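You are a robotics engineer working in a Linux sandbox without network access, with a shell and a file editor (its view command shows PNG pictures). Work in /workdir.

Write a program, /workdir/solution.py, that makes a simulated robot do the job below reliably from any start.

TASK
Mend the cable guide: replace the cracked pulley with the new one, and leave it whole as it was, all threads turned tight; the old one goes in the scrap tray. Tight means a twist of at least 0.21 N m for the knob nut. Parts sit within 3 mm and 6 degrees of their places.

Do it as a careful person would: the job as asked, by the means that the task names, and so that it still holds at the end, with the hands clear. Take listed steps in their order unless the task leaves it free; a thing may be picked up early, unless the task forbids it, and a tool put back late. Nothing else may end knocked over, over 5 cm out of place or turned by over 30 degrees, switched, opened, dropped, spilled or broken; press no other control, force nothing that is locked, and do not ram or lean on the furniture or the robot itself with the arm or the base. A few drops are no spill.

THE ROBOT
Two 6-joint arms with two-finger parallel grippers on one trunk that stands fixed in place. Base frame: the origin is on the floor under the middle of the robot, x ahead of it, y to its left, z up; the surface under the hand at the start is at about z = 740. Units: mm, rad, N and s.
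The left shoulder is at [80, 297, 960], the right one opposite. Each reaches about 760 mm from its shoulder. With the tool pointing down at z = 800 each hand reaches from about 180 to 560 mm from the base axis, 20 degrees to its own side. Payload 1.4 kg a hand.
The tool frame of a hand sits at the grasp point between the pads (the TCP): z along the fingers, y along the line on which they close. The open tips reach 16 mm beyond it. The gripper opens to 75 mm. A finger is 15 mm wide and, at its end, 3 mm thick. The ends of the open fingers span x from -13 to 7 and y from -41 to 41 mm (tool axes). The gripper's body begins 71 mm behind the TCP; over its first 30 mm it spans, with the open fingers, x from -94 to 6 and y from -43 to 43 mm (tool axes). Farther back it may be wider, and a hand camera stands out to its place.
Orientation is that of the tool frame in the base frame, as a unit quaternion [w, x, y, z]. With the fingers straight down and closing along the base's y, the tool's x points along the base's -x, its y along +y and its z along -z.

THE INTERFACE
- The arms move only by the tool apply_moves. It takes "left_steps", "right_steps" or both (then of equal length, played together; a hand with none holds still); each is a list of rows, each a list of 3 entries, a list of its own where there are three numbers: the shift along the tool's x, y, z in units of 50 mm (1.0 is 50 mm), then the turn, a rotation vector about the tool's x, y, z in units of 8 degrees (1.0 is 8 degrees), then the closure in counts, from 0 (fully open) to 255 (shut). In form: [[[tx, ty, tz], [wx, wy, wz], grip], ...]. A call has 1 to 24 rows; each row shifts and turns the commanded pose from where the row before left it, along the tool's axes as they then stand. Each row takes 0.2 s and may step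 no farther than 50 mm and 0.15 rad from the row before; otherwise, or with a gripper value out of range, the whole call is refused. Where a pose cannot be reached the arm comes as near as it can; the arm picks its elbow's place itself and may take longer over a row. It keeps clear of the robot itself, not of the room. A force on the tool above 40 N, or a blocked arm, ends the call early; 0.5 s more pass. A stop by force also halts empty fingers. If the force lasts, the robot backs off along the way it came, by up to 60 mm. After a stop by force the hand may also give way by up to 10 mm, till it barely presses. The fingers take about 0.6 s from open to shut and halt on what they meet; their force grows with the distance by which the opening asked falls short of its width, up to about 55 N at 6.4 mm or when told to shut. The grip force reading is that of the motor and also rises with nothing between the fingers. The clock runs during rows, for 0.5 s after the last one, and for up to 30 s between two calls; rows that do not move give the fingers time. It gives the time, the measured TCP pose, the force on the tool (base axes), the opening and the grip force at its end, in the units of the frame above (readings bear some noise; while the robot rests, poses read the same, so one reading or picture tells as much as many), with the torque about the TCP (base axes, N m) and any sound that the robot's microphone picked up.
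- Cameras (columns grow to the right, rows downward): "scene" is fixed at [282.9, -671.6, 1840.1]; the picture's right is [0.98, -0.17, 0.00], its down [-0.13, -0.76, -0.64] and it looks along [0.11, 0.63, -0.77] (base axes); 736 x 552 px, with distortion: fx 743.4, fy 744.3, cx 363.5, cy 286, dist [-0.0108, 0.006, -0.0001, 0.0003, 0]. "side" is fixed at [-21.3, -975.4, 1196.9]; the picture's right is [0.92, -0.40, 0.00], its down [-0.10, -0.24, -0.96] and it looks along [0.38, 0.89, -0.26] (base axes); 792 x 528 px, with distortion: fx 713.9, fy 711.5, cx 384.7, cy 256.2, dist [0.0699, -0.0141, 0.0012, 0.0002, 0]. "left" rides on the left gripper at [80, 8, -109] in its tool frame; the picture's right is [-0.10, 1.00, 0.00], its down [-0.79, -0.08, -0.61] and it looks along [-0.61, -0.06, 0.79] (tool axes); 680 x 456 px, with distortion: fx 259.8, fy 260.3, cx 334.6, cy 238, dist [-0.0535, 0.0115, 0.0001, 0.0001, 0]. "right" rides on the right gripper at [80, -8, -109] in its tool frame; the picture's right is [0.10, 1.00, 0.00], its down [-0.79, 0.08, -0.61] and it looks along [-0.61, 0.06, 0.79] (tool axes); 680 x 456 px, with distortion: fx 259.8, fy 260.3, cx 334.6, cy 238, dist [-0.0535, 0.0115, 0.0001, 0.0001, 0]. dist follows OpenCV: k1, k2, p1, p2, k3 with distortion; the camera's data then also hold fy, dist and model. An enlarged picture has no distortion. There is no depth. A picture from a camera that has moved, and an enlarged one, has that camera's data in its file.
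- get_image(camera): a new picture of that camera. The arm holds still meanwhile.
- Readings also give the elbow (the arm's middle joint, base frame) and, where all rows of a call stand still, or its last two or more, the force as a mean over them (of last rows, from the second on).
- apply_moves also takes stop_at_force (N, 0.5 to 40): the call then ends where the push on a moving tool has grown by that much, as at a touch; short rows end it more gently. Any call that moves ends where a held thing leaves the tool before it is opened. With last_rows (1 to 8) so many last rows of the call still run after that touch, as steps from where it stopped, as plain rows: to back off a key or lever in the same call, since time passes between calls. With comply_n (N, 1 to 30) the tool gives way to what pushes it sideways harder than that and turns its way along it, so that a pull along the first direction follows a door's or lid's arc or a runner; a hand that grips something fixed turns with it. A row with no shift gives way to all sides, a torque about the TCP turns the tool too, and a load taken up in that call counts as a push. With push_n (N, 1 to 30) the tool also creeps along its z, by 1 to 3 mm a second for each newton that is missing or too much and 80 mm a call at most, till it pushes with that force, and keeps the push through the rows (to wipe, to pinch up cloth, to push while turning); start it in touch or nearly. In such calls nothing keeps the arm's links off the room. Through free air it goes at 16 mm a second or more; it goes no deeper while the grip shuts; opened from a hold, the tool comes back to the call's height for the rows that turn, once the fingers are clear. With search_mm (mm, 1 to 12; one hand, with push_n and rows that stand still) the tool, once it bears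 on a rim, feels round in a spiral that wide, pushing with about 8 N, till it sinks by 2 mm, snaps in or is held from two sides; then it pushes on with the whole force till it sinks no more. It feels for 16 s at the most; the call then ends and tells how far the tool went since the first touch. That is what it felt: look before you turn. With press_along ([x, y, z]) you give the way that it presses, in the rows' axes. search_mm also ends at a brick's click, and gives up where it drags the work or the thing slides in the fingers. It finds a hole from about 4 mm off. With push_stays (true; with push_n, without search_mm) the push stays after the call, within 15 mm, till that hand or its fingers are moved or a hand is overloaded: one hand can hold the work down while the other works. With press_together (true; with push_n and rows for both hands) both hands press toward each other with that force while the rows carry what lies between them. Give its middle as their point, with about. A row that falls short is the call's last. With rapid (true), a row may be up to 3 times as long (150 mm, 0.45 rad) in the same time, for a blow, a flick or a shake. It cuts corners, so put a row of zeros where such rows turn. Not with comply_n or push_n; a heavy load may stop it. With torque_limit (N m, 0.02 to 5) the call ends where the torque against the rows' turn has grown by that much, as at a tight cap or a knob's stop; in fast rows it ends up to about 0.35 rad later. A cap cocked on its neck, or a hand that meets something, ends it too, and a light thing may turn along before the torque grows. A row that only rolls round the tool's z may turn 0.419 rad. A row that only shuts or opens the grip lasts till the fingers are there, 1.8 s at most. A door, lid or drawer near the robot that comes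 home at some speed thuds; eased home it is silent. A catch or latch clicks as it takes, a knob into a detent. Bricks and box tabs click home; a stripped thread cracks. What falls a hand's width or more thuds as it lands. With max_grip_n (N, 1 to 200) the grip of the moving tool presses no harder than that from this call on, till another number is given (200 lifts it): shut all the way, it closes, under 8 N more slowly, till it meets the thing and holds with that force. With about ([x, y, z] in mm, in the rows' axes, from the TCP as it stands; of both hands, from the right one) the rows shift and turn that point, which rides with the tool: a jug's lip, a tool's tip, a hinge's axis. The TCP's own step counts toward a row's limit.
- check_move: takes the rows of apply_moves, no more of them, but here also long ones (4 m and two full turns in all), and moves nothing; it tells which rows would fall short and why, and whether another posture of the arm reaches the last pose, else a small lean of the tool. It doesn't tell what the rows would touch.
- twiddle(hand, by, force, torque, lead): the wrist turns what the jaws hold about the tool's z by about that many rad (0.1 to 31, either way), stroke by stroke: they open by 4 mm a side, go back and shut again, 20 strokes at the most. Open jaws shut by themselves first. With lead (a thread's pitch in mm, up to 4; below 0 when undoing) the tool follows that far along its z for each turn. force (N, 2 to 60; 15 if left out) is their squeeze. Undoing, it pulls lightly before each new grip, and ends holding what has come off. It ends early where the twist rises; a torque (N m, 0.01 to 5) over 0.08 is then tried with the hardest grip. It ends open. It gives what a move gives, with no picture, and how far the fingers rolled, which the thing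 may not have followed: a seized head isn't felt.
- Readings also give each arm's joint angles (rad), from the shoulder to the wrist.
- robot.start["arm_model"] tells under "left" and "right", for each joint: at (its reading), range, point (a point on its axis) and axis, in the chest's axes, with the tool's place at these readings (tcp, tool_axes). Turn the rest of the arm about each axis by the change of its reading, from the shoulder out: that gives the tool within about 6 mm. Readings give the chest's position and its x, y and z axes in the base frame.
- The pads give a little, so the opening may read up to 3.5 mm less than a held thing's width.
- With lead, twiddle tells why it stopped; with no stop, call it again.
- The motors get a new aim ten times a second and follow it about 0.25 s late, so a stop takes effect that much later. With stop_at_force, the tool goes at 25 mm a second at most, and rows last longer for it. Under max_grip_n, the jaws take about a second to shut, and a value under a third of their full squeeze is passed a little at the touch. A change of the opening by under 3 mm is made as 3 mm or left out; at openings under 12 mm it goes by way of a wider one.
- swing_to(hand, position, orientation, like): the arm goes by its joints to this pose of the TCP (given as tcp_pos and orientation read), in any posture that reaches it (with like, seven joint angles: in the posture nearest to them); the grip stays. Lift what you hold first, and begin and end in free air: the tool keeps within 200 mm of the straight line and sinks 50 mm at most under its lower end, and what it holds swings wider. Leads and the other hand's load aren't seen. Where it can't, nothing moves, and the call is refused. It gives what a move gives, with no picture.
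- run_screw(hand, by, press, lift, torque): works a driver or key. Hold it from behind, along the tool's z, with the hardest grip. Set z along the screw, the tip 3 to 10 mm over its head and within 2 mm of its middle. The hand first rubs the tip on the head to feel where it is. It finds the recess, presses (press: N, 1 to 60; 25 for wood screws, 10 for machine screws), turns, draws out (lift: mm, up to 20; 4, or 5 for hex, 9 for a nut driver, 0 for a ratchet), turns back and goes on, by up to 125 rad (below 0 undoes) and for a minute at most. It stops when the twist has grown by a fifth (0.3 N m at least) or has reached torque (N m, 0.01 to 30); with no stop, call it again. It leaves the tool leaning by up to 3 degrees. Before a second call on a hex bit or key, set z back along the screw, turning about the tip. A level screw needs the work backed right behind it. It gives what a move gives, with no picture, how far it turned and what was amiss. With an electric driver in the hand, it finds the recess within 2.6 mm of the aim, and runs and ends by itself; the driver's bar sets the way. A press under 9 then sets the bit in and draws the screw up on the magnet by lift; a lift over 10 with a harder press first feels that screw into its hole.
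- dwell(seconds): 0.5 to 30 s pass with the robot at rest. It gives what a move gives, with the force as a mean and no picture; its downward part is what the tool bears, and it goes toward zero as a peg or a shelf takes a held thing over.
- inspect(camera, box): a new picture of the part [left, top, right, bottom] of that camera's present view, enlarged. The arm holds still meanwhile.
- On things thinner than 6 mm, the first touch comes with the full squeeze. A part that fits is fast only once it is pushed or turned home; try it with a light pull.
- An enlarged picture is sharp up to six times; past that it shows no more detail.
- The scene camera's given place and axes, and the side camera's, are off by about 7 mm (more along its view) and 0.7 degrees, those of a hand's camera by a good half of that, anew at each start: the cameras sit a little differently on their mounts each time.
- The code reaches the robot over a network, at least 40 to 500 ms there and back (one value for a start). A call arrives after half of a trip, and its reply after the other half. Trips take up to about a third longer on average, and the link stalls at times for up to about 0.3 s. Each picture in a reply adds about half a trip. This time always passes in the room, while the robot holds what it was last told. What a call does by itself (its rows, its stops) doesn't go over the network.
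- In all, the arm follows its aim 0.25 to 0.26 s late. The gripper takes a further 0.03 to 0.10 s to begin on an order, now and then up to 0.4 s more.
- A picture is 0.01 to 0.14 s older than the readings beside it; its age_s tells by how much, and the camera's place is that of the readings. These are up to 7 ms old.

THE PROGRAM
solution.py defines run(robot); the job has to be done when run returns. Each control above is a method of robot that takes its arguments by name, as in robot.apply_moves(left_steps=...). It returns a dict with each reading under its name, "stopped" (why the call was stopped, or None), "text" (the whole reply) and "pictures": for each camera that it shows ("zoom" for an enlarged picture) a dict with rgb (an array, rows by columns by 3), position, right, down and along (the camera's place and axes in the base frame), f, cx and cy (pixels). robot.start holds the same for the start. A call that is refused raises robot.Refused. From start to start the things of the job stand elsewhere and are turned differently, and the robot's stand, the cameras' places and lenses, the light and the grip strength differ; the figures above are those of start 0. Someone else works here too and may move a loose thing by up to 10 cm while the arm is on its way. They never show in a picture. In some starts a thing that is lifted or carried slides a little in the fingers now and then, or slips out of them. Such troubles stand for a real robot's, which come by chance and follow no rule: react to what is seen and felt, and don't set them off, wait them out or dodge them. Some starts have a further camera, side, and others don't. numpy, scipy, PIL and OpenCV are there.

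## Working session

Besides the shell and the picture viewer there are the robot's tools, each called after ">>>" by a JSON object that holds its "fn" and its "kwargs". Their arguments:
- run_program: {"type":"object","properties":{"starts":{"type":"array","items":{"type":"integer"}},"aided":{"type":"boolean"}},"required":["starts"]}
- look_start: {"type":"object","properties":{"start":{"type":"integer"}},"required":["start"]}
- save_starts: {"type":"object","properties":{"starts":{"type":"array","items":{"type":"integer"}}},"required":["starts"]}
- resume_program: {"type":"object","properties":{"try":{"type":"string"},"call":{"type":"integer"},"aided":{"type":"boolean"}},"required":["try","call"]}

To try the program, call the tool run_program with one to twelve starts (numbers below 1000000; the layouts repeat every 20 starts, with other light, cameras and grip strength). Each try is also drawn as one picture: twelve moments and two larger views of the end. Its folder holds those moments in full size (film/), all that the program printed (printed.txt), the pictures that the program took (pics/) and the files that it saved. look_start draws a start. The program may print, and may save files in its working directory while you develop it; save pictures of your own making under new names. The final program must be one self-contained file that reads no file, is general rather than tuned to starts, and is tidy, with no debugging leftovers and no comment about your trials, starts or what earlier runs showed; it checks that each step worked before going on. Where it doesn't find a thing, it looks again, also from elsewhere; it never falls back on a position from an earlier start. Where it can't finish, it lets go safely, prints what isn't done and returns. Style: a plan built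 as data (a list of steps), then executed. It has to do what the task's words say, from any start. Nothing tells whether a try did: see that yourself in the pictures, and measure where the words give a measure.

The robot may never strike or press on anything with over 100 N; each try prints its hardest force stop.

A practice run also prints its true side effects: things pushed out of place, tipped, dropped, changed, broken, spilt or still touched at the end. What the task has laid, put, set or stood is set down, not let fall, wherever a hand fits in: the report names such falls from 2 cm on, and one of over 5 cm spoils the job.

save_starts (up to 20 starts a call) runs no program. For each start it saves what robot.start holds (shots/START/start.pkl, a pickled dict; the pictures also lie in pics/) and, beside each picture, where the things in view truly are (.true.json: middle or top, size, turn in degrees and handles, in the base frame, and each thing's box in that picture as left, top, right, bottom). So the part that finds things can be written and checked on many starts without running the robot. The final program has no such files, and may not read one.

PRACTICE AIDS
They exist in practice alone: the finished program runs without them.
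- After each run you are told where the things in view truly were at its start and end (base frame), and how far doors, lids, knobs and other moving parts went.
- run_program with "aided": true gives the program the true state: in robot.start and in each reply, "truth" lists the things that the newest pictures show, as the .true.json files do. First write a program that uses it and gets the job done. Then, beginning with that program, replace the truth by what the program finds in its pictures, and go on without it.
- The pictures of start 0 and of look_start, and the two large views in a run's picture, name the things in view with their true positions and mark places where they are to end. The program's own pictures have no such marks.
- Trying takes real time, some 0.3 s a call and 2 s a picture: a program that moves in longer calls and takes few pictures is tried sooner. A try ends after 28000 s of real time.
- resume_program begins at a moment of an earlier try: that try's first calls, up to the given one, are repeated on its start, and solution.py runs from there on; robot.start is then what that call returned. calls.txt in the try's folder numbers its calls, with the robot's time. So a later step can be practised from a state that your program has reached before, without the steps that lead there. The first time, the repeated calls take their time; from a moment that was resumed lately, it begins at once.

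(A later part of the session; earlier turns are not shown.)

```bash
cd /workdir; cat dev/job.py
```

```text
from cell import *  # DEV

# ---------------------------------------------------------------- the job

PITCH = 1.25  # the studs' thread, mm a turn
THREAD = 7.5  # how far a nut runs on it
CARRY_N, TURN_N, SPIN_N, HARDEST_N = 40, 25, 12, 200  # grips
TIGHT_NM = 0.50  # the wrist's reading for a tight nut: up to 0.16 N m of it is the wrist's own friction
ATTEMPTS = 5
STATIONS = ((10, 290), (10, -290), (-40, 0), (-90, 150), (-90, -150), (60, 150), (60, -150),
            (-70, 400), (-70, -400), (80, 400), (80, -400))  # the places searched round, in the guide's axes


class Missing(Trouble):
    """A part is not where it was thought to be."""

    def __init__(self, part):
        super().__init__(f"the {part.name} is not where it was")
        self.part = part


class Job(Bench):
    """The steps that the plan is made of."""

    # ------------------------------------------------------------ moving

    def move(self, arm, *targets, **options):
        stopped = arm.glide(*targets, **options)
        self.mind_load(arm)
        if stopped:
            raise Trouble(f"the {arm.side} arm was stopped: {stopped}")

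    def mind_load(self, arm):
        if arm.load and arm.gap < arm.load.kind.width - 6:
            raise Missing(self.unload(arm))

    def unload(self, arm):
        """Takes note that the hand's load now rests below it."""
        part, arm.load = arm.load, None
        place = arm.pose @ part.grasp
        part.pose, part.grasp = flat(*place[:2, 3], BOARD_Z, yaw_of(place)), None
        return part

    def travel(self, arm, target):
        """Goes to a pose: over the top of everything, but no higher than need be with a load."""
        way = gap_between(arm.pose, target)
        if norm(way[:2]) < 12 and norm(way[3:]) < 15 * DEG:
            return self.move(arm, target, speed=50)
        if not arm.load:
            start, end = aloft(arm.pose), aloft(target)
            return self.move(arm, start, *arm.sweep(start, end), target, speed=130)
        path = [arm.pose, *arm.sweep(arm.pose, target, 15, 0.11)]
        heights = np.array([self.headroom(arm, hand) for hand in path])
        heights[[0, -1]] = np.maximum(heights[[0, -1]], (arm.pose[2, 3], target[2, 3]))
        stages = np.abs(np.subtract.outer(*[np.arange(len(path))] * 2))
        heights = (heights - 14 * np.maximum(stages - 0.5, 0)).max(1)
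        note('  carry', (heights - BOARD_Z).round())  # DBG
        self.move(arm, *(raised(hand, z - hand[2, 3]) for hand, z in zip(path, heights)), target, speed=105)

    def rest(self, arm):
        if not arm.resting:
            self.travel(arm, pose((250, 340 if arm.side == "left" else -340, 1000), downward(0, LEAN)))
            arm.resting = True

    def engage(self, arm):
        """Clears the way for an arm and makes sure that it knows where it is."""
        self.rest(self.other(arm))
        arm.resting = False
        if not arm.calibrated:
            self.calibrate(arm)

    def vantage(self, arm, place, height, aside=0.0, lean=LEAN):
        """Takes the hand to where its camera looks down on a place."""
        bearing = arm.bearing(place[:3, 3])
        for back in (20, -15, 45, 70, -50, *range(95, 300, 25)):
            hand = flat(*place[:2, 3], BOARD_Z, bearing + aside) @ pose((-back, 0, 0)) @ hand_over(height, 0, lean)
            if arm.room(hand) > 0.15 and self.is_clear(hand):
                return self.travel(arm, hand)
        raise Trouble(f"the {arm.side} arm cannot look at {np.round(place[:2, 3])}")

    def is_clear(self, hand):
        hull = apply(hand, hand_hull(75))
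        return SHOULDERS.distance(hull).min() > 10 and (
            self.guide is None or FIXTURES.distance(apply(inv(self.guide), hull)).min() > 15)

    def calibrate(self, arm):
        """Finds the camera's mount, then the guide, and fits the arm's model to it from a few sides."""
        first = not any(each.calibrated for each in self.arms)
        self.vantage(arm, self.guide, 150)
        self.find_mount(arm)
        fit = self.see_frame(arm, 45)
        if fit is None:
            raise Trouble(f"the {arm.side} camera does not find the guide")
        if first:
            self.set_guide(arm.eye @ fit.pose)
        arm.correct(self.guide, fit)
        for aside in (0.7, -0.7):
            self.vantage(arm, self.guide, 110, aside)
            self.look(arm)
        arm.calibrated = True

    # ------------------------------------------------------------ searching

    def guide_sightings(self):
        """Places where the guide seems to be: in the first pictures, then as the hands look about."""
        yield from self.sight_guide([View(picture) for picture in self.robot.start["pictures"].values()])[:2]
        for y in (100, -100, 300, -300):
            place = flat(380, y, BOARD_Z)
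            arm = self.nearest_arm(place)
            self.rest(self.other(arm))
            arm.resting = False
            self.vantage(arm, place, 200, lean=0)
            yield from self.sight_guide([arm.picture()])[:1]

    def lookouts(self, last):
        """Takes a camera over one part of the bench after another, from where a thing last was."""
        places = [self.guide @ pose((x, y, 0)) for x, y in STATIONS]
        if last is not None:
            places = [last] + sorted(places, key=lambda place: apart(place, last))
        for place in places:
            arm = self.nearest_arm(place)
            self.engage(arm)
            try:
                self.vantage(arm, place, 160, lean=0)
            except Trouble:
                continue
            self.look(arm)
            yield arm, place

    def search_tray(self):
        if not any(self.sight_tray(arm, place, 150) for arm, place in self.lookouts(self.tray)):
            raise Trouble("the scrap tray cannot be found")

    def search(self, part):
        """Finds a part anywhere: on its peg if it was lost there, or loose on the bench."""
        last, part.pose, part.seated = part.pose, None, False
        if last is not None and apart(last, self.guide @ part.seat) < 15 and self.on_peg(part) is not None:
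            return
        for arm, station in self.lookouts(last):
            for place in self.sight(arm, part, station, 150):
                if self.confirm(part, place):
                    return
        part.pose = last
        raise Trouble(f"the {part.name} cannot be found")

    def confirm(self, part, place):
        """Looks closely whether a part is at a place."""
        arm = self.nearest_arm(place)
        self.engage(arm)
        for aside in (0.0, 0.8):
            self.vantage(arm, place, 85, aside)
            self.look(arm)
            part.pose = place
            if self.locate(arm, part, 30):
                return True
            part.pose = None
        return False

    def on_peg(self, part):
        """How high over its seat a part sits on its peg, or None."""
        arm, seat = self.fitter(part), self.guide @ part.seat
        self.engage(arm)
        self.vantage(arm, seat, 85)
        self.look(arm)
        height = self.gauge(arm, part, np.arange(0, part.kind.peg - part.seat[2, 3], 4.0))
        part.seated = height is not None
        return height

    # ------------------------------------------------------------ handling

    def needed(self, hand, arm, part):
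        if hand is None:
            raise Trouble(f"the {arm.side} hand cannot get at the {part.name}")
        return hand

    def pick(self, arm, part):
        """Takes a part from where it rests and lifts it clear."""
        kind = part.kind
        self.engage(arm)
        arm.grip(kind.width + 18)
        for height in (50, kind.height + 4):
            self.travel(arm, raised(self.needed(self.grasp_for(arm, part), arm, part), height))
            self.look(arm)
            if not part.seated and not self.locate(arm, part):
                raise Missing(part)
        hand = self.needed(self.grasp_for(arm, part), arm, part)
        self.move(arm, raised(hand, kind.height + 2), speed=40)
        self.move(arm, hand, speed=20)
        arm.settle(hand, 1.0, 0.8, tries=3)
        note('  at grasp', gap_between(arm.pose, hand)[:3].round(1))  # DBG
        self.close_on(arm, part)
        self.lift(arm)

    def close_on(self, arm, part):
        arm.grip(0, max_grip_n=CARRY_N)
        if not -5 < arm.gap - part.kind.width < 3:
            arm.grip(part.kind.width + 18)
            raise Trouble(f"the fingers did not close on the {part.name}")
        part.grasp = inv(arm.pose) @ part.pose
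        part.grasp[1, 3] = 0
        arm.load, part.pose = part, None

    def lift(self, arm):
        self.move(arm, raised(arm.pose, max(self.headroom(arm, arm.pose) - arm.pose[2, 3], 10)), speed=20, learn=False)
        arm.load.seated = False
        self.see_load(arm)

    def put(self, arm, place):
        """Sets the load down at a place and draws the hand back."""
        part = arm.load
        self.travel(arm, raised(self.needed(self.release_for(arm, place), arm, part), 18))
        if apart(place, self.guide) < 200:
            self.look(arm)
        self.see_load(arm)
        hand = self.needed(self.release_for(arm, place), arm, part)
        self.move(arm, raised(hand, 7), speed=40)
        self.move(arm, raised(hand, -2), speed=15, learn=False)
        note('  set down', gap_between(arm.pose, hand)[:3].round(1))  # DBG
        self.let_go(arm)
        self.move(arm, raised(arm.pose, 45), speed=60)
        part.pose[2, 3] = place[2, 3]
        if not self.locate(arm, part):
            raise Missing(part)

    def let_go(self, arm):
        arm.grip(self.unload(arm).kind.width + 16)

    def put_by(self, arm, taker):
        """Sets the load down on the board, where the taker can get it again."""
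        part = arm.load
        for place in self.free_spots(part):
            if self.release_for(arm, place, True) is not None and self.grasp_for(taker, part, place, True) is not None:
                return self.put(arm, place)
        raise Trouble(f"there is no room to set the {part.name} down")

    def take(self, arm, part):
        """Gets a part into a hand, by way of the other hand if it is out of reach."""
        if arm.load is part:
            return
        other = self.other(arm)
        if other.load is part or (self.grasp_for(arm, part, spare=True) is None
                                  and self.grasp_for(other, part) is not None):
            if other.load is not part:
                self.pick(other, part)
            self.put_by(other, arm)
        self.pick(arm, part)

    def held_squarely(self, arm):
        """Whether the load is seen to sit in the fingers as it should for being fitted."""
        part = arm.load
        if not self.see_load(arm):
            return False
        tips = apply(inv(part.grasp), (1.5, 0, 16))
        lean = tilt_of(inv(part.grasp) @ pose(axes=downward()))
        note('  held', tips.round(1), round(lean / DEG, 1))  # DBG
        return norm(tips[:2]) < 6 and -1.5 < tips[2] - part.kind.tip < 4 and lean < 24 * DEG

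    def fitter(self, part):
        """The arm that works at a part's seat."""
        return self.nearest_arm(self.guide @ part.seat)

    def line_up(self, arm, place, nudge):
        """Brings the load to a pose, as finely as the camera can tell, and then a nudge aside."""
        part, place = arm.load, shifted(place, nudge)
        angle = (0.45 if part.kind is BAR else 0.9) * DEG
        self.move(arm, place @ inv(part.grasp), speed=15)
        for look in range(5):
            self.look(arm)
            if look == 0 and not self.see_load(arm):
                raise Trouble(f"the {part.name} is not seen in the fingers")
            miss = gap_between(arm.pose @ part.grasp, place)
            note('  align', miss[:3].round(1), (miss[3:] / DEG).round(1))  # DBG
            if norm(miss[:2]) < 0.55 and norm(miss[3:]) < 1.3 * angle:
                return
            arm.settle(place @ inv(part.grasp), 0.35, 1.2, angle, part.grasp[:3, 3])
            self.mind_load(arm)

    def slide_on(self, arm, bottom):
        """Lowers the load over its peg until it is a height above its seat."""
        part = arm.load
        seat, entry = self.guide @ part.seat, part.kind.peg - part.seat[2, 3]
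        hand = self.needed(self.release_for(arm, raised(seat, bottom)), arm, part)
        self.travel(arm, raised(hand, entry - bottom + 12))
        self.look(arm)
        yaw = yaw_of(inv(seat) @ hand @ part.grasp)
        seat = seat @ flat(0, 0, 0, math.pi * round(yaw / math.pi) if part.kind is BAR else yaw)
        ray = (seat[:3, 3] + UP * entry) - arm.eye[:3, 3]
        onward = np.r_[ray[:2], 0] / norm(ray[:2])
        bias = np.zeros(3)
        for ahead, aside in ((0, 0), (0, 0), (1, 0), (-1, 0), (0, 1), (0, -1), (2, 0), (-2, 0)):
            nudge = bias + ahead * onward + aside * np.cross(UP, onward)
            self.line_up(arm, raised(seat, entry + 2.5), nudge)
            for height in (entry - 1, entry - 7):
                self.move(arm, shifted(seat, nudge + UP * height) @ inv(part.grasp), speed=8, learn=False)
                note('  down', height, gap_between(arm.pose @ part.grasp, raised(seat, height))[:3].round(1), arm.force)  # DBG
            if (arm.pose @ part.grasp)[2, 3] < seat[2, 3] + entry - 3.5:
                self.move(arm, raised(seat, bottom - 1.5) @ inv(part.grasp), speed=12, learn=False)
                note('  down', bottom, gap_between(arm.pose @ part.grasp, raised(seat, bottom))[:3].round(1), arm.force)  # DBG
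                return
            # It stands on the peg's top: that tells how far from the camera it really is.
            if self.look(arm) and self.see_load(arm):
                over = np.clip((arm.pose @ part.grasp)[2, 3] - seat[2, 3] - entry, -2, 2)
                bias = onward * over * norm(ray[:2]) / ray[2]
                note('  on top', over, gap_between(arm.pose @ part.grasp, raised(seat, entry))[:3].round(1))  # DBG
            self.move(arm, raised(arm.pose, 4), speed=12, learn=False)
        raise Trouble(f"the {part.name} does not go onto its peg")

    # ------------------------------------------------------------ nuts

    def stroke_ends(self, arm, nut):
        """The headings between which the hand can turn a nut, the lower first."""
        seat = self.guide @ nut.seat
        bearing = arm.bearing(seat[:3, 3])
        ends = []
        for way in (-1, 1):
            reach = 0
            while reach < 100 and arm.room(self.over_nut(nut, 8, bearing + way * (reach + 10) * DEG)) > 0.12:
                reach += 10
            ends.append(bearing + way * reach * DEG)
        if ends[1] - ends[0] < 50 * DEG:
            raise Trouble(f"the {arm.side} hand has no room to turn the {nut.name}")
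        return ends

    def over_nut(self, nut, rise, heading):
        return pose((self.guide @ nut.seat)[:3, 3]) @ hand_over(NUT.tip + rise, heading)

    def turn(self, arm, nut, rises, headings, spin=1.6, **options):
        """Turns the hand about a nut's stud, from one rise and heading to another."""
        count = int(abs(headings[1] - headings[0]) / 0.3) + 1
        stages = zip(*(np.linspace(*ends, count + 1)[1:] for ends in (rises, headings)))
        self.move(arm, *(self.over_nut(nut, *stage) for stage in stages), spin=spin, rapid=spin > 0.7, **options)

    def reach_nut(self, arm, nut, heading):
        """Brings the open fingers down round a nut on its stud; gives the nut's rise."""
        self.engage(arm)
        arm.grip(50)
        self.travel(arm, self.over_nut(nut, 40, heading))
        self.look(arm)
        rise = self.gauge(arm, nut, (0, THREAD / 2, THREAD))
        if rise is None:
            raise Missing(nut)
        self.move(arm, self.over_nut(nut, rise, heading), speed=40)
        self.look(arm)
        return rise

    def grip_nut(self, arm, nut, rise, heading, force):
        arm.settle(self.over_nut(nut, rise, heading), 1.5, 1.5, 2 * DEG, tries=2)
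        arm.grip(0, max_grip_n=force)
        if not -5 < arm.gap - NUT.width < 4:
            raise Trouble(f"the fingers did not close on the {nut.name}")

    def comes_off(self, arm, nut, rise):
        """Pulls lightly on a nut; keeps hold of it if it slides up its stud."""
        seat, start = self.guide @ nut.seat, arm.pose
        nut.pose = raised(seat, rise)
        self.close_on(arm, nut)
        self.move(arm, raised(start, 6), speed=10, learn=False)
        note('  pull', gap_between(arm.pose, raised(start, 6))[:3].round(1), arm.force, truth_of(arm, nut, self.guide))  # DBG
        if self.look(arm) and (self.gauge(arm, nut, (THREAD, THREAD + 3, THREAD + 6)) or 0) > THREAD + 1.5:
            return True
        self.move(arm, raised(arm.pose, start[2, 3] - arm.pose[2, 3]), speed=10, learn=False)
        arm.load, nut.grasp, nut.pose = None, None, raised(seat, rise)
        return False

    def pull_tight(self, arm, nut, rise, heading, last):
        """Turns the gripped nut on in small steps, feeling the twist; tells whether it came tight."""
        twists = [0.3]
        while heading > last + DEG:
            step = min(np.interp(twists[-1], (0.2, 0.3), (14, 4)) * DEG, heading - last)
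            self.turn(arm, nut, (rise, rise), (heading, heading - step), spin=0.5, learn=False)
            heading -= step
            twists.append(float(-arm.torque @ arm.pose[:3, 2]))
            note('  twist %.0f %.2f' % (heading / DEG, twists[-1]), arm.gap, arm.force, truth_of(arm, nut, self.guide))  # DBG
            if twists[-1] > TIGHT_NM and twists[-2] > TIGHT_NM - 0.15:
                return True
        return False

    # ------------------------------------------------------------ steps

    def find_guide(self):
        """Finds the guide and measures an arm against it."""
        for place in self.guide_sightings():
            self.set_guide(place)
            try:
                return self.engage(self.nearest_arm(place))
            except Trouble:
                continue
        raise Trouble("the guide cannot be found")

    def find(self, name):
        self.search(self.parts[name])

    def unscrew(self, name):
        """Turns a nut off its thread and lifts it from the stud."""
        nut = self.parts[name]
        arm = self.fitter(nut)
        if arm.load is nut or not nut.seated:
            return
        first, last = self.stroke_ends(arm, nut)
        lead = PITCH * (last - first) / (2 * math.pi)
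        run = self.reach_nut(arm, nut, first)
        for stroke in range(int(2 * THREAD / lead) + 2):
            rise, risen = min(run, THREAD), min(run + lead, THREAD + 0.5)
            self.grip_nut(arm, nut, rise, first, HARDEST_N if run < lead else TURN_N)
            self.turn(arm, nut, (rise, risen), (first, last), learn=False)
            run += lead
            note('  stroke', stroke, 'run %.1f' % run, arm.gap, arm.torque, truth_of(arm, nut, self.guide))  # DBG
            if run > THREAD + 0.7 and self.comes_off(arm, nut, risen):
                return self.lift(arm)
            arm.grip(50)
            self.turn(arm, nut, (risen, risen), (last, first))
            if stroke % 3 == 2:
                self.look(arm)
                seen = self.gauge(arm, nut, (risen,))
                if seen is not None and seen < THREAD - 1:
                    run = seen
        raise Trouble(f"the {name} does not come off")

    def set_aside(self, name):
        """Takes a part off the guide and sets it down beside it."""
        part = self.parts[name]
        arm = self.fitter(part)
        self.take(arm, part)
        self.put_by(arm, arm)

    def scrap(self, name):
        """Lays a part in the scrap tray."""
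        part = self.parts[name]
        arm = self.nearest_arm(self.tray)
        self.take(arm, part)
        for _ in range(2):
            self.travel(arm, raised(self.needed(self.release_for(arm, raised(self.tray, 4)), arm, part), 45))
            if not self.sight_tray(arm, self.tray, 110):
                self.search_tray()
        self.put(arm, raised(self.tray, 4))
        if not self.in_tray(part.pose):
            raise Trouble(f"the {name} is not in the tray")

    def mount(self, name):
        """Slides a part onto its peg."""
        part = self.parts[name]
        arm = self.fitter(part)
        bottom = THREAD if part.kind is NUT else 0.0
        if arm.load is not part and part.seated:
            height = self.on_peg(part)
            if height is None:
                raise Missing(part)
            if height < bottom + 1.5:
                return
        self.take(arm, part)
        if not self.held_squarely(arm):
            self.put_by(arm, arm)
            self.pick(arm, part)
        self.slide_on(arm, bottom)
        self.let_go(arm)
        part.seated, part.pose = True, raised(self.guide @ part.seat, bottom)
        self.move(arm, raised(arm.pose, 30), speed=40)
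        self.look(arm)
        height = self.gauge(arm, part, (bottom, bottom + 4))
        if height is None or height > bottom + 1.5:
            raise Trouble(f"the {name} is not on its seat")

    def tighten(self, name):
        """Runs a nut down its thread with a light grip, then pulls it tight."""
        nut = self.parts[name]
        arm = self.fitter(nut)
        if not nut.seated:
            self.mount(name)
        last, first = self.stroke_ends(arm, nut)
        lead = PITCH * (first - last) / (2 * math.pi)
        rise = self.reach_nut(arm, nut, first)
        for stroke in range(int(2 * THREAD / lead) + 4):
            tight = False
            if rise > lead + 0.7:
                self.grip_nut(arm, nut, rise, first, SPIN_N)
                self.turn(arm, nut, (rise, rise - lead - 0.5), (first, last), learn=False)
            else:
                self.grip_nut(arm, nut, rise, first, HARDEST_N)
                tight = self.pull_tight(arm, nut, max(rise - lead, 0), first, last)
            note('  stroke', stroke, 'rise %.1f' % rise, arm.gap, arm.torque, truth_of(arm, nut, self.guide))  # DBG
            rise = max(rise - lead, 0)
            arm.grip(50)
            if tight:
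                break
            self.turn(arm, nut, (rise, rise), (last, first))
            if stroke % 3 == 2 or rise < 3 * lead:
                self.look(arm)
                rise = self.gauge(arm, nut, (rise, min(rise + 2.5, THREAD))) or rise
        else:
            raise Trouble(f"the {name} does not come tight")
        self.move(arm, raised(arm.pose, 30), speed=40)
        self.look(arm)
        rise = self.gauge(arm, nut, (0, THREAD / 2, THREAD))
        if rise is None or rise > 1.5:
            raise Trouble(f"the {name} binds before it is down on the bar")

    def withdraw(self):
        for arm in self.arms:
            self.rest(arm)

    # ------------------------------------------------------------ running the plan

    def back_off(self):
        """Takes the working hand straight up, open unless it carries something."""
        for arm in self.arms:
            if not arm.resting:
                if not arm.load:
                    arm.grip(min(max(arm.gap + 16, 50), 75))
                self.move(arm, aloft(arm.pose), speed=40, learn=False)

    def attempt(self, step):
        """Does a step; after trouble it backs off, finds what it lost, and begins the step anew."""
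        action, *names = step
        trouble = lost = None
        for _ in range(ATTEMPTS):
            try:
                if trouble:
                    self.back_off()
                if lost:
                    self.search(lost)
                    lost = None
                return getattr(self, action)(*names)
            except (Trouble, self.robot.Refused) as error:
                print(f"{' '.join(step)}: {error}")
                note('  TROUBLE', error)  # DBG
                trouble, lost = error, error.part if isinstance(error, Missing) else lost
        raise Trouble(trouble)


PLAN = [
    ("find_guide",),
    ("find", "new pulley"),
    ("search_tray",),
    ("unscrew", "left nut"),
    ("set_aside", "left nut"),
    ("unscrew", "right nut"),
    ("set_aside", "right nut"),
    ("set_aside", "cover bar"),
    ("set_aside", "collar"),
    ("scrap", "cracked pulley"),
    ("mount", "new pulley"),
    ("mount", "collar"),
    ("mount", "cover bar"),
    ("mount", "left nut"),
    ("tighten", "left nut"),
    ("mount", "right nut"),
    ("tighten", "right nut"),
    ("withdraw",),
]
```

```bash
cd /workdir; cat dev/vision.py; cat dev/shapes.py
```

```text
from geom import *  # DEV

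# ---------------------------------------------------------------- shapes

ANY, GREEN, RED = 0, 1, 2  # the kind of contrast that an edge is known by


def box_outline(half_x, half_y, radius, step):
    """Points and outward normals round a box with rounded corners (a disc, if all are equal)."""
    points, normals = [], []
    core = np.array([half_x - radius, half_y - radius])
    for quarter, sign in enumerate([(1, 1), (-1, 1), (-1, -1), (1, -1)]):
        corner = core * sign
        count = max(int(round(radius * math.pi / 2 / step)), 4 if radius > 1 else 0)
        for angle in (quarter + (np.arange(count) + 0.5) / max(count, 1)) * math.pi / 2:
            normals.append((math.cos(angle), math.sin(angle)))
            points.append(corner + radius * np.array(normals[-1]))
        angle = (quarter + 1) * math.pi / 2
        out = np.array([math.cos(angle), math.sin(angle)])
        length = 2 * core[quarter % 2]
        count = int(round(length / step))
        for run in (np.arange(count) + 0.5) / max(count, 1) * length:
            normals.append(out)
            points.append(corner + radius * out + run * np.array([-out[1], out[0]]))
    return np.array(points), np.array(normals)


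def circle(radius, step=1.5):
    return box_outline(radius, radius, radius, step)


def star_outline(harmonics, count=60):
    """Points and outward normals round a five-lobed knob, one lobe along x."""
    angle = np.arange(count) * 2 * math.pi / count
    radius = sum(a * np.cos(5 * k * angle) for k, a in enumerate(harmonics))
    slope = sum(-5 * k * a * np.sin(5 * k * angle) for k, a in enumerate(harmonics))
    out = np.c_[np.cos(angle), np.sin(angle)]
    normals = out - (slope / radius)[:, None] * np.c_[-out[:, 1], out[:, 0]]
    return out * radius[:, None], normals / np.linalg.norm(normals, axis=1)[:, None]


class Shape:
    """A part as a camera sees it: rims, upright round walls, and blocks that hide things."""

    def __init__(self):
        self.points = np.zeros((0, 3))
        self.tangents = np.zeros((0, 3))
        self.normals = np.zeros((0, 3))
        self.facing = np.zeros((0, 3))
        self.kinds = np.zeros(0, int)
        self.walls = []
        self.blocks = []
        self.fringe = 0.0  # how far the part may stand out beyond its blocks

    def rim(self, outline, z, at=(0, 0), side=0, kind=ANY):
        """A level edge; with side = 1 (or -1) it shows only where its outer (inner) wall does."""
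        points, normals = outline
        count = len(points)
        normals = np.c_[normals, np.zeros(count)]
        self.points = np.r_[self.points, np.c_[points + at, np.full(count, z)]]
        self.tangents = np.r_[self.tangents, np.cross(UP, normals)]
        self.normals = np.r_[self.normals, normals]
        self.facing = np.r_[self.facing, normals * side if side else np.tile(UP, (count, 1))]
        self.kinds = np.r_[self.kinds, np.full(count, kind)]
        return self

    def block(self, half_x, half_y, radius, low, high, at=(0, 0)):
        self.blocks.append((np.array(at, float), np.array([half_x, half_y]) - radius, radius, low, high))
        return self

    def pillar(self, radius, low, high, at=(0, 0)):
        self.walls.append((np.array(at, float), radius, np.arange(low + 1, high - 0.5, 2.0)))
        return self.block(radius, radius, radius, low, high, at)

    def edges(self, eye):
        """The edge points that face an eye at this place: points, tangents, normals, kinds."""
        sight = eye - self.points
        shown = (self.facing * sight).sum(1) > 0.12 * np.linalg.norm(sight, axis=1)
        parts = [(self.points[shown], self.tangents[shown], self.normals[shown], self.kinds[shown])]
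        for at, radius, heights in self.walls:
            way = eye[:2] - at
            if norm(way) < radius + 0.15 * eye[2]:
                continue
            for sign in (1, -1):
                angle = math.atan2(way[1], way[0]) + sign * math.acos(radius / norm(way))
                out = np.tile([math.cos(angle), math.sin(angle), 0], (len(heights), 1))
                parts.append((out * radius + np.r_[at, 0] + heights[:, None] * UP,
                              out * 0 + UP, out, np.full(len(heights), ANY)))
        return [np.concatenate(column) for column in zip(*parts)]

    def hides(self, points, eye, margin):
        """Which points lie behind this shape, grown by the margin, as seen from the eye."""
        hidden = np.zeros(len(points), bool)
        margin += self.fringe * (margin > 0)
        sight = eye - points
        run = sight[:, :2] / np.maximum(sight[:, 2:], 1e-3)
        for at, core, radius, low, high in self.blocks:
            near = np.maximum(low - points[:, 2], 0.3)
            far = high - points[:, 2]
            start = points[:, :2] - at
            if core.any():
                rises = near[:, None] + (far - near)[:, None] * np.linspace(0, 1, 5)
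            else:
                closest = -(start * run).sum(1) / ((run * run).sum(1) + 1e-9)
                rises = np.clip(closest, near, np.maximum(near, far))[:, None]
            place = np.abs(start[:, None] + rises[:, :, None] * run[:, None]) - core
            outside = np.linalg.norm(np.maximum(place, 0), axis=2) + np.minimum(place.max(2), 0)
            hidden |= (far > near) & (outside.min(1) < radius + margin)
        return hidden

    def distance(self, points, floor=None):
        """How far each point is from this shape; with a floor, as seen from above what rises over it."""
        nearest = np.full(len(points), np.inf)
        for at, core, radius, low, high in self.blocks:
            place = np.abs(points[:, :2] - at) - core
            across = np.linalg.norm(np.maximum(place, 0), axis=1) + np.minimum(place.max(1), 0)
            if floor is None:
                above = np.maximum(low - points[:, 2], points[:, 2] - high)
            else:
                above = -np.inf if high > floor else np.inf
            nearest = np.minimum(nearest, np.maximum(across - radius - self.fringe, above))
        return nearest


class Fingers:
    """The two fingers at an opening, in the tool's axes, as the hand's camera sees them."""

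    OUTER = np.array([[7.0, 3.05, 15.3], [7.5, 7.25, -11.5], [7.5, 23.2, -50.0]])
    INNER = np.array([[7.0, 0.0, 16.0], [-4.1, 0.0, 16.0], [-17.3, 0.0, 1.0], [-24.5, 0.0, -8.5]])
    TIP = np.array([[7.0, 0.3, 16.0], [7.0, 2.2, 16.0]])

    def __init__(self, gap):
        self.gap = gap

    def edges(self, eye):
        points, tangents = [], []
        for line, step in ((self.OUTER, 1.5), (self.INNER, 2.0), (self.TIP, 0.5)):
            for a, b in zip(line, line[1:]):
                count = int(norm(b - a) / step)
                for sign in (1, -1):
                    mirror = np.array([1, sign, 1])
                    along = (np.arange(count)[:, None] + 0.5) / count
                    points.append((a + along * (b - a) + (0, self.gap / 2, 0)) * mirror)
                    tangents.append(np.tile((b - a) / norm(b - a) * mirror, (count, 1)))
        points, tangents = np.concatenate(points), np.concatenate(tangents)
        return points, tangents, np.cross(tangents, eye - points) / 150, np.full(len(points), ANY)

    def hides(self, points, eye, margin):
        if margin < 0:
            return np.zeros(len(points), bool)
        margin += 0.8
        sight = points - eye
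        front = eye + sight * ((7 - eye[0]) / np.minimum(sight[:, :1], -1e-3))
        beyond = np.abs(front[:, 1]) - self.gap / 2
        thickness = np.interp(-front[:, 2], -self.OUTER[:, 2], self.OUTER[:, 1])
        by_front = (front[:, 2] < 16 + margin) & (beyond > -margin) & (beyond < thickness + margin)
        wall = np.sign(sight[:, 1:2]) * self.gap / 2
        side = eye + sight * ((wall - eye[1]) / (sight[:, 1:2] + 1e-9))
        depth = np.minimum(16, 20.5 + 1.1 * side[:, 0])
        by_side = (np.abs(points[:, 1]) > self.gap / 2 - margin) & (side[:, 0] < 7) \
            & (side[:, 2] < depth + 3 * margin)
        return (points[:, 0] < 7 + margin) & (by_front | by_side | (front[:, 2] < -57))


# ---------------------------------------------------------------- pictures

class View:
    """A picture without distortion, with the camera's pose as the robot reads it."""

    def __init__(self, picture):
        rgb = np.ascontiguousarray(picture["rgb"])
        self.f = float(picture["f"])
        self.centre = np.array([picture["cx"], picture["cy"]], float)
        self.usable = np.ones(rgb.shape[:2], np.uint8)
        if "dist" in picture:
            given = np.array([[self.f, 0, self.centre[0]],
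                              [0, picture.get("fy", self.f), self.centre[1]], [0, 0, 1]])
            wanted = given.copy()
            wanted[1, 1] = self.f
            lens = np.array(picture["dist"], float)
            rgb = cv2.undistort(rgb, given, lens, None, wanted)
            self.usable = cv2.undistort(self.usable, given, lens, None, wanted)
        self.rgb = rgb
        self.smooth = cv2.GaussianBlur(rgb.astype(np.float32), (0, 0), 0.7)
        axes = np.array([picture["right"], picture["down"], picture["along"]]).T
        self.pose = pose(picture["position"], nearest_rotation(axes))

    def reduced(self, f):
        """The same picture with fewer pixels, at a focal length of f if that is shorter."""
        if f > 0.8 * self.f:
            return self
        view, scale = copy.copy(self), f / self.f
        small = cv2.resize(self.rgb, None, fx=scale, fy=scale, interpolation=cv2.INTER_AREA)
        view.f, view.centre, view.rgb = f, (self.centre + 0.5) * scale - 0.5, small
        view.smooth = cv2.GaussianBlur(small.astype(np.float32), (0, 0), 0.6)
        view.usable = cv2.resize(self.usable, small.shape[1::-1], interpolation=cv2.INTER_NEAREST)
        return view

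    def project(self, points):
        """Pixels of points given in the camera's axes."""
        return self.centre + self.f * points[..., :2] / np.maximum(points[..., 2:], 1.0)

    def box_round(self, points, margin):
        """A box of the picture's own proportions round points given in the camera's axes."""
        size = np.array(self.usable.shape[::-1], float)
        pixels = np.clip(self.project(points), 0, size)
        low, high = pixels.min(0) - margin, pixels.max(0) + margin
        half = size / 2 * np.clip(((high - low) / size).max(), 1 / 6, 1)
        middle = np.clip((low + high) / 2, half, size - half)
        return [int(value) for value in np.r_[middle - half, middle + half]]

    def shows(self, pixels, border=3):
        height, width = self.usable.shape
        column, row = np.rint(np.clip(pixels, -1e4, 1e4)).astype(int).T
        inside = (column >= border) & (row >= border) & (column < width - border) & (row < height - border)
        return inside & (self.usable[np.clip(row, 0, height - 1), np.clip(column, 0, width - 1)] > 0)

    def sample(self, pixels):
        pixels = pixels.astype(np.float32)
        return cv2.remap(self.smooth, pixels[..., 0], pixels[..., 1], cv2.INTER_LINEAR,
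                         borderMode=cv2.BORDER_REPLICATE)

    def colour_at(self, points):
        """The usual colour at those of some points (in the camera's axes) that the picture shows."""
        pixels = self.project(points)
        shown = self.shows(pixels)
        return np.median(self.sample((pixels[shown] if shown.any() else pixels)[None])[0], axis=0)


def visible_edges(view, shape, T, others=()):
    """The shape's edge points in sight at pose T (camera axes): points, pixels, normals, kinds."""
    eye = inv(T)[:3, 3]
    points, tangents, normals, kinds = shape.edges(eye)
    seen = apply(T, points)
    pixels = view.project(seen)
    keep = view.shows(pixels) & (seen[:, 2] > 20) & ~shape.hides(points, eye, -0.05)
    for other, place in others:
        back = inv(place)
        keep &= ~other.hides(apply(back, seen), back[:3, 3], 0.7)
    along = view.project(apply(T, points + 0.1 * tangents)) - pixels
    across = np.c_[along[:, 1], -along[:, 0]] / (np.linalg.norm(along, axis=1)[:, None] + 1e-9)
    outward = view.project(apply(T, points + 0.1 * normals)) - pixels
    across *= np.where((across * outward).sum(1) < 0, -1, 1)[:, None]
    return points[keep], pixels[keep], across[keep], kinds[keep]


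def tint(colours, kind):
    red, green, blue = np.moveaxis(colours, -1, 0)
    return ((green - red) if kind == GREEN else (red - green)) / (red + green + 16)


def edge_candidates(view, pixels, across, kinds, reach):
    """For each point, the offsets of the strongest edges across it, and their strengths (0 to 1)."""
    steps = np.arange(-reach - 2, reach + 3)
    line = pixels[:, None] + steps[None, :, None] * across[:, None]
    along = np.c_[-across[:, 1], across[:, 0]][:, None]
    colours = sum(view.sample(line + shift * along) for shift in (-1.2, 0, 1.2)) / 3
    change = np.linalg.norm(colours[:, 2:] - colours[:, :-2], axis=2)
    contrast = change / (np.linalg.norm(colours[:, 1:-1], axis=2) + 40)
    fit = np.ones_like(contrast)
    for kind in (GREEN, RED):
        chosen = kinds == kind
        shade = cv2.blur(tint(colours, kind), (3, 1))[chosen]
        padded = np.pad(shade, ((0, 0), (1, 1)), "edge")
        fit[chosen] = np.clip((padded[:, :-4] - padded[:, 4:]) / 0.05, 0.15, 1.5)
    before, here, after = change[:, :-2], change[:, 1:-1], change[:, 2:]
    peak = (here > before) & (here >= after)
    offsets = steps[2:-2] + 0.5 * (before - after) / np.minimum(before - 2 * here + after, -1e-6)
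    strength = peak * (fit * contrast ** 2 / (contrast ** 2 + 0.06 ** 2))[:, 1:-1]
    best = np.argsort(-strength, axis=1)[:, :5]
    return np.take_along_axis(offsets, best, 1), np.take_along_axis(strength, best, 1)


COARSE, FINE = 2.0, 5.0  # pixels to the millimetre
Fit = namedtuple("Fit", "pose score count covariance")


def fit_shape(view, shape, guess, spread, others=(), reach=8, start=None):
    """Fits a shape's edges to a picture.

    Poses are in camera axes; spread holds the guess's six uncertainties (mm, rad, the shape's
    own axes). The score is the share of the edge points in sight that found an edge.
    """
    T = (guess if start is None else start).copy()
    prior = np.diag(1 / np.asarray(spread, float) ** 2)
    for span, widths in ((reach, (reach / 2, reach / 2, reach / 3, reach / 4)),
                         (max(reach // 2, 4), (2.0, 1.5, 1.2)), (3, (1.0, 0.8, 0.8))):
        points, pixels, across, kinds = visible_edges(view, shape, T, others)
        count = len(points)
        if count < 10:
            return Fit(T, 0.0, count, np.linalg.inv(prior))
        offsets, strengths = edge_candidates(view, pixels, across, kinds, span)
        for width in widths:
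            seen = apply(T, points)
            misses = offsets - ((view.project(seen) - pixels) * across).sum(1)[:, None]
            likely = strengths * np.exp(-0.5 * (misses / width) ** 2)
            total = likely.sum(1)
            target = (likely * misses).sum(1) / (total + 1e-9)
            weight = total / (total + 0.15) / (2 * width) ** 2
            slope = np.c_[across, -(across * seen[:, :2]).sum(1) / seen[:, 2]] * (view.f / seen[:, 2:])
            slope = slope @ T[:3, :3]
            J = np.c_[slope, np.cross(points, slope)]
            away = inv(T) @ guess
            covariance = np.linalg.inv(J.T @ (J * weight[:, None]) + prior)
            step = covariance @ (J.T @ (weight * target) + prior @ np.r_[away[:3, 3], rotvec(away[:3, :3])])
            T = T @ pose(step[:3], rot(step[3:]))
    return Fit(T, float(np.minimum(likely.max(1), 1).mean()), count, covariance)


def merit(fit):
    return fit.score * fit.count ** 0.3


def preferred(expected, others):
    """The best of the fits that keep to what is expected, unless another is clearly better."""
    usual, other = max(expected, key=merit), max(others, key=merit)
    return other if merit(other) > 1.07 * merit(usual) else usual


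def best_fit(view, shape, guess, spread, others=(), tries=8, enough=0.8, middle=0.0):
    """fit_shape from several starts, each scattered about the best so far, and from coarse to fine."""
    random = np.random.default_rng(1)
    distance = norm(apply(guess, UP * middle))
    coarse, fine = view.reduced(COARSE * distance), view.reduced(FINE * distance)
    scatter = np.minimum(spread, (1.5, 1.5, 2.0, 0.03, 0.03, 0.1 if spread[5] > 0.2 else 0.02))
    lift = pose(UP * middle)
    best = fit_shape(fine, shape, guess, spread, others)
    start = guess
    for attempt in range(tries):
        if attempt % 2 == 0 and coarse is not view:
            start = fit_shape(coarse, shape, guess, spread, others, start=start).pose
        best = max(best, fit_shape(fine, shape, guess, spread, others, start=start), key=merit)
        if attempt >= tries // 3 and best.score > enough:
            break
        step = random.normal(size=6) * scatter
        start = best.pose @ lift @ pose(step[:3], rot(step[3:])) @ inv(lift)
    return best


def find_outline(view, plane, outline, radius, yaws=(0.0,), kind=ANY, others=(), count=4):
    """Where a flat outline lies in a plane (its pose in camera axes), within a radius of its origin.

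    Gives the best few places as (score, x, y, yaw).
    """
    points, normals = outline
    size = float(np.linalg.norm(points, axis=1).max())
    cell = max(0.8, size / 45, radius / 220)
    half = int((radius + size) / cell) + 3
    line = np.arange(-half, half + 1) * cell
    grid = np.stack([*np.meshgrid(line, line), np.zeros((len(line), len(line)))], -1)
    seen = apply(plane, grid)
    pixels = view.project(seen)
    valid = view.shows(pixels.reshape(-1, 2)).reshape(grid.shape[:2]) & (seen[..., 2] > 20)
    coarse = seen[::3, ::3]
    for other, place in others:
        back = inv(place)
        hidden = other.hides(apply(back, coarse.reshape(-1, 3)), back[:3, 3], 1.0).reshape(coarse.shape[:2])
        valid &= ~np.kron(hidden, np.ones((3, 3), bool))[:len(line), :len(line)]
    colours = cv2.GaussianBlur(view.sample(pixels), (0, 0), 1.0)
    layers = np.log(colours + 25) if kind == ANY else 3 * tint(colours, kind)[..., None]
    dx, dy = (cv2.Sobel(layers, cv2.CV_32F, *order, scale=1 / 8).reshape(layers.shape) for order in ((1, 0), (0, 1)))
    energy = (dx * dx + dy * dy).sum(2) + 0.03 ** 2
    if kind == ANY:
        field = [(dx * dx - dy * dy).sum(2) / energy, (2 * dx * dy).sum(2) / energy]
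    else:
        field = [-dx[..., 0] / np.sqrt(energy), -dy[..., 0] / np.sqrt(energy)]
    field = [cv2.GaussianBlur((layer * valid).astype(np.float32), (0, 0), 0.8) for layer in field]
    reach = int(size / cell) + 2
    scores = []
    for yaw in yaws:
        turn = rot(UP * yaw)[:2, :2]
        column, row = (np.rint(points @ turn.T / cell).astype(int) + reach).T
        angle = (np.arctan2(normals[:, 1], normals[:, 0]) + yaw) * (2 if kind == ANY else 1)
        total = 0
        for layer, wave in zip(field, (np.cos(angle), np.sin(angle))):
            template = np.zeros((2 * reach + 1,) * 2, np.float32)
            np.add.at(template, (row, column), wave / len(points))
            total = total + cv2.filter2D(layer, -1, template, borderType=cv2.BORDER_CONSTANT)
        scores.append(total)
    which, score = np.argmax(scores, 0), np.max(scores, 0)
    score[np.hypot(grid[..., 0], grid[..., 1]) > radius] = -1
    places = []
    while len(places) < count and score.max() > 0.08:
        row, column = np.unravel_index(score.argmax(), score.shape)
        places.append((float(score[row, column]), line[column], line[row], yaws[which[row, column]]))
        score[np.hypot(grid[..., 0] - line[column], grid[..., 1] - line[row]) < max(4, size / 5)] = -1
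    return places

from vision import *  # DEV

# ---------------------------------------------------------------- the parts' sizes (mm)

BOARD_Z = 753.0  # the parts board's top, near enough: the cameras measure from the guide itself
STUD_Y = 56.0
STUD_TOP = 64.0
AXLE_TOP = 48.3
PLATE = box_outline(38, 80, 7, 2.5)
STAR = star_outline((13.9, 1.9))
BAR_OUTLINE = box_outline(17, 73, 17, 2.5)
TRAY_RIM = box_outline(55, 60, 9, 3.0)


def frame_shape():
    shape = Shape().rim(PLATE, 7.5, kind=GREEN).block(37.9, 79.9, 7, 0, 7.5)
    for sign in (1, -1):
        stud = (0, sign * STUD_Y)
        shape.pillar(8, 8, 38, stud).rim(circle(8), 8, stud, 1).rim(circle(7.8), 38, stud)
        shape.pillar(4, 38, STUD_TOP - 1.5, stud).rim(circle(3.0, 0.7), STUD_TOP, stud)
        for half, at in (((6, 64), (sign * 44.5, 0)), ((24.5, 6), (0, sign * 86.5))):
            points, normals = box_outline(*half, 0, 4.0)
            outer = normals @ at > -1
            shape.rim((points[outer], normals[outer]), 6.1, at).block(*half, 0, 0, 6, at)
    return shape.pillar(5, 10, AXLE_TOP - 1.5).rim(circle(3.9, 0.7), AXLE_TOP)


def nut_shape():
    shape = Shape().rim(STAR, 15.6).rim(STAR, 6.2, side=1).rim(circle(4.5, 1.0), 15.9)
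    shape.fringe = 4.5
    return shape.block(11.5, 11.5, 11.5, 6.5, 15.5).block(4, 4, 4, 0, 6)


def bar_shape():
    shape = Shape().rim(BAR_OUTLINE, 7.4).rim(BAR_OUTLINE, 0.6, side=1)
    for y, radius in ((-STUD_Y, 4.6), (0, 5.5), (STUD_Y, 4.6)):
        shape.rim(circle(radius, 1.0), 8, (0, y))
    return shape.block(16.9, 72.9, 16.9, 0.6, 7.4)


def collar_shape():
    shape = Shape().rim(circle(11, 1.0), 8.5).rim(circle(11, 1.0), 0.5, side=1)
    return shape.rim(circle(5.3, 1.0), 8.6).pillar(11, 0.5, 8.5)


def pulley_shape():
    shape = Shape().rim(circle(26, 2.0), 17.3).rim(circle(5.25, 1.0), 17.4)
    for z in (12.9, 5.3, 1.0):
        shape.rim(circle(26, 3.5), z, side=1)
    return shape.block(25.9, 25.9, 25.9, 13, 17.3).block(25.9, 25.9, 25.9, 1, 5.3).block(20, 20, 20, 5, 13)


def fixtures_shape():
    """What stands round the guide: the board's edge, its two rails and the leaning leaflet."""
    shape = Shape().block(135, 350, 0, -13, -6, (-30, 0))
    for y in (185, 255):
        shape.block(31, 5, 0, 0, 8, (-32, y))
    for top in range(0, 260, 15):
        shape.block(100, 235, 0, -13, top, (213 + 0.72 * top, 0))
    return shape


FRAME, FIXTURES = frame_shape(), fixtures_shape()
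TRAY = Shape().rim(TRAY_RIM, 30, kind=RED).block(55, 60, 9, 0, 30)
SHOULDERS = Shape().block(105, 440, 0, 600, 855, (60, 0))  # the robot's own beam, in the base frame

# outline: of the top face; width: between the fingers; tip: the fingertips' height over the part's
# foot; period: the turn that leaves it looking the same (0 for any); peg: the top of what it goes on
Kind = namedtuple("Kind", "shape outline height width tip period peg")
NUT = Kind(nut_shape(), STAR, 16.0, 28.5, 3.5, 72 * DEG, STUD_TOP)
BAR = Kind(bar_shape(), BAR_OUTLINE, 8.0, 34.0, 1.0, 180 * DEG, STUD_TOP)
COLLAR = Kind(collar_shape(), circle(11), 9.0, 22.0, 1.2, 0.0, AXLE_TOP)
PULLEY = Kind(pulley_shape(), circle(26), 18.0, 52.0, 1.5, 0.0, AXLE_TOP)
```

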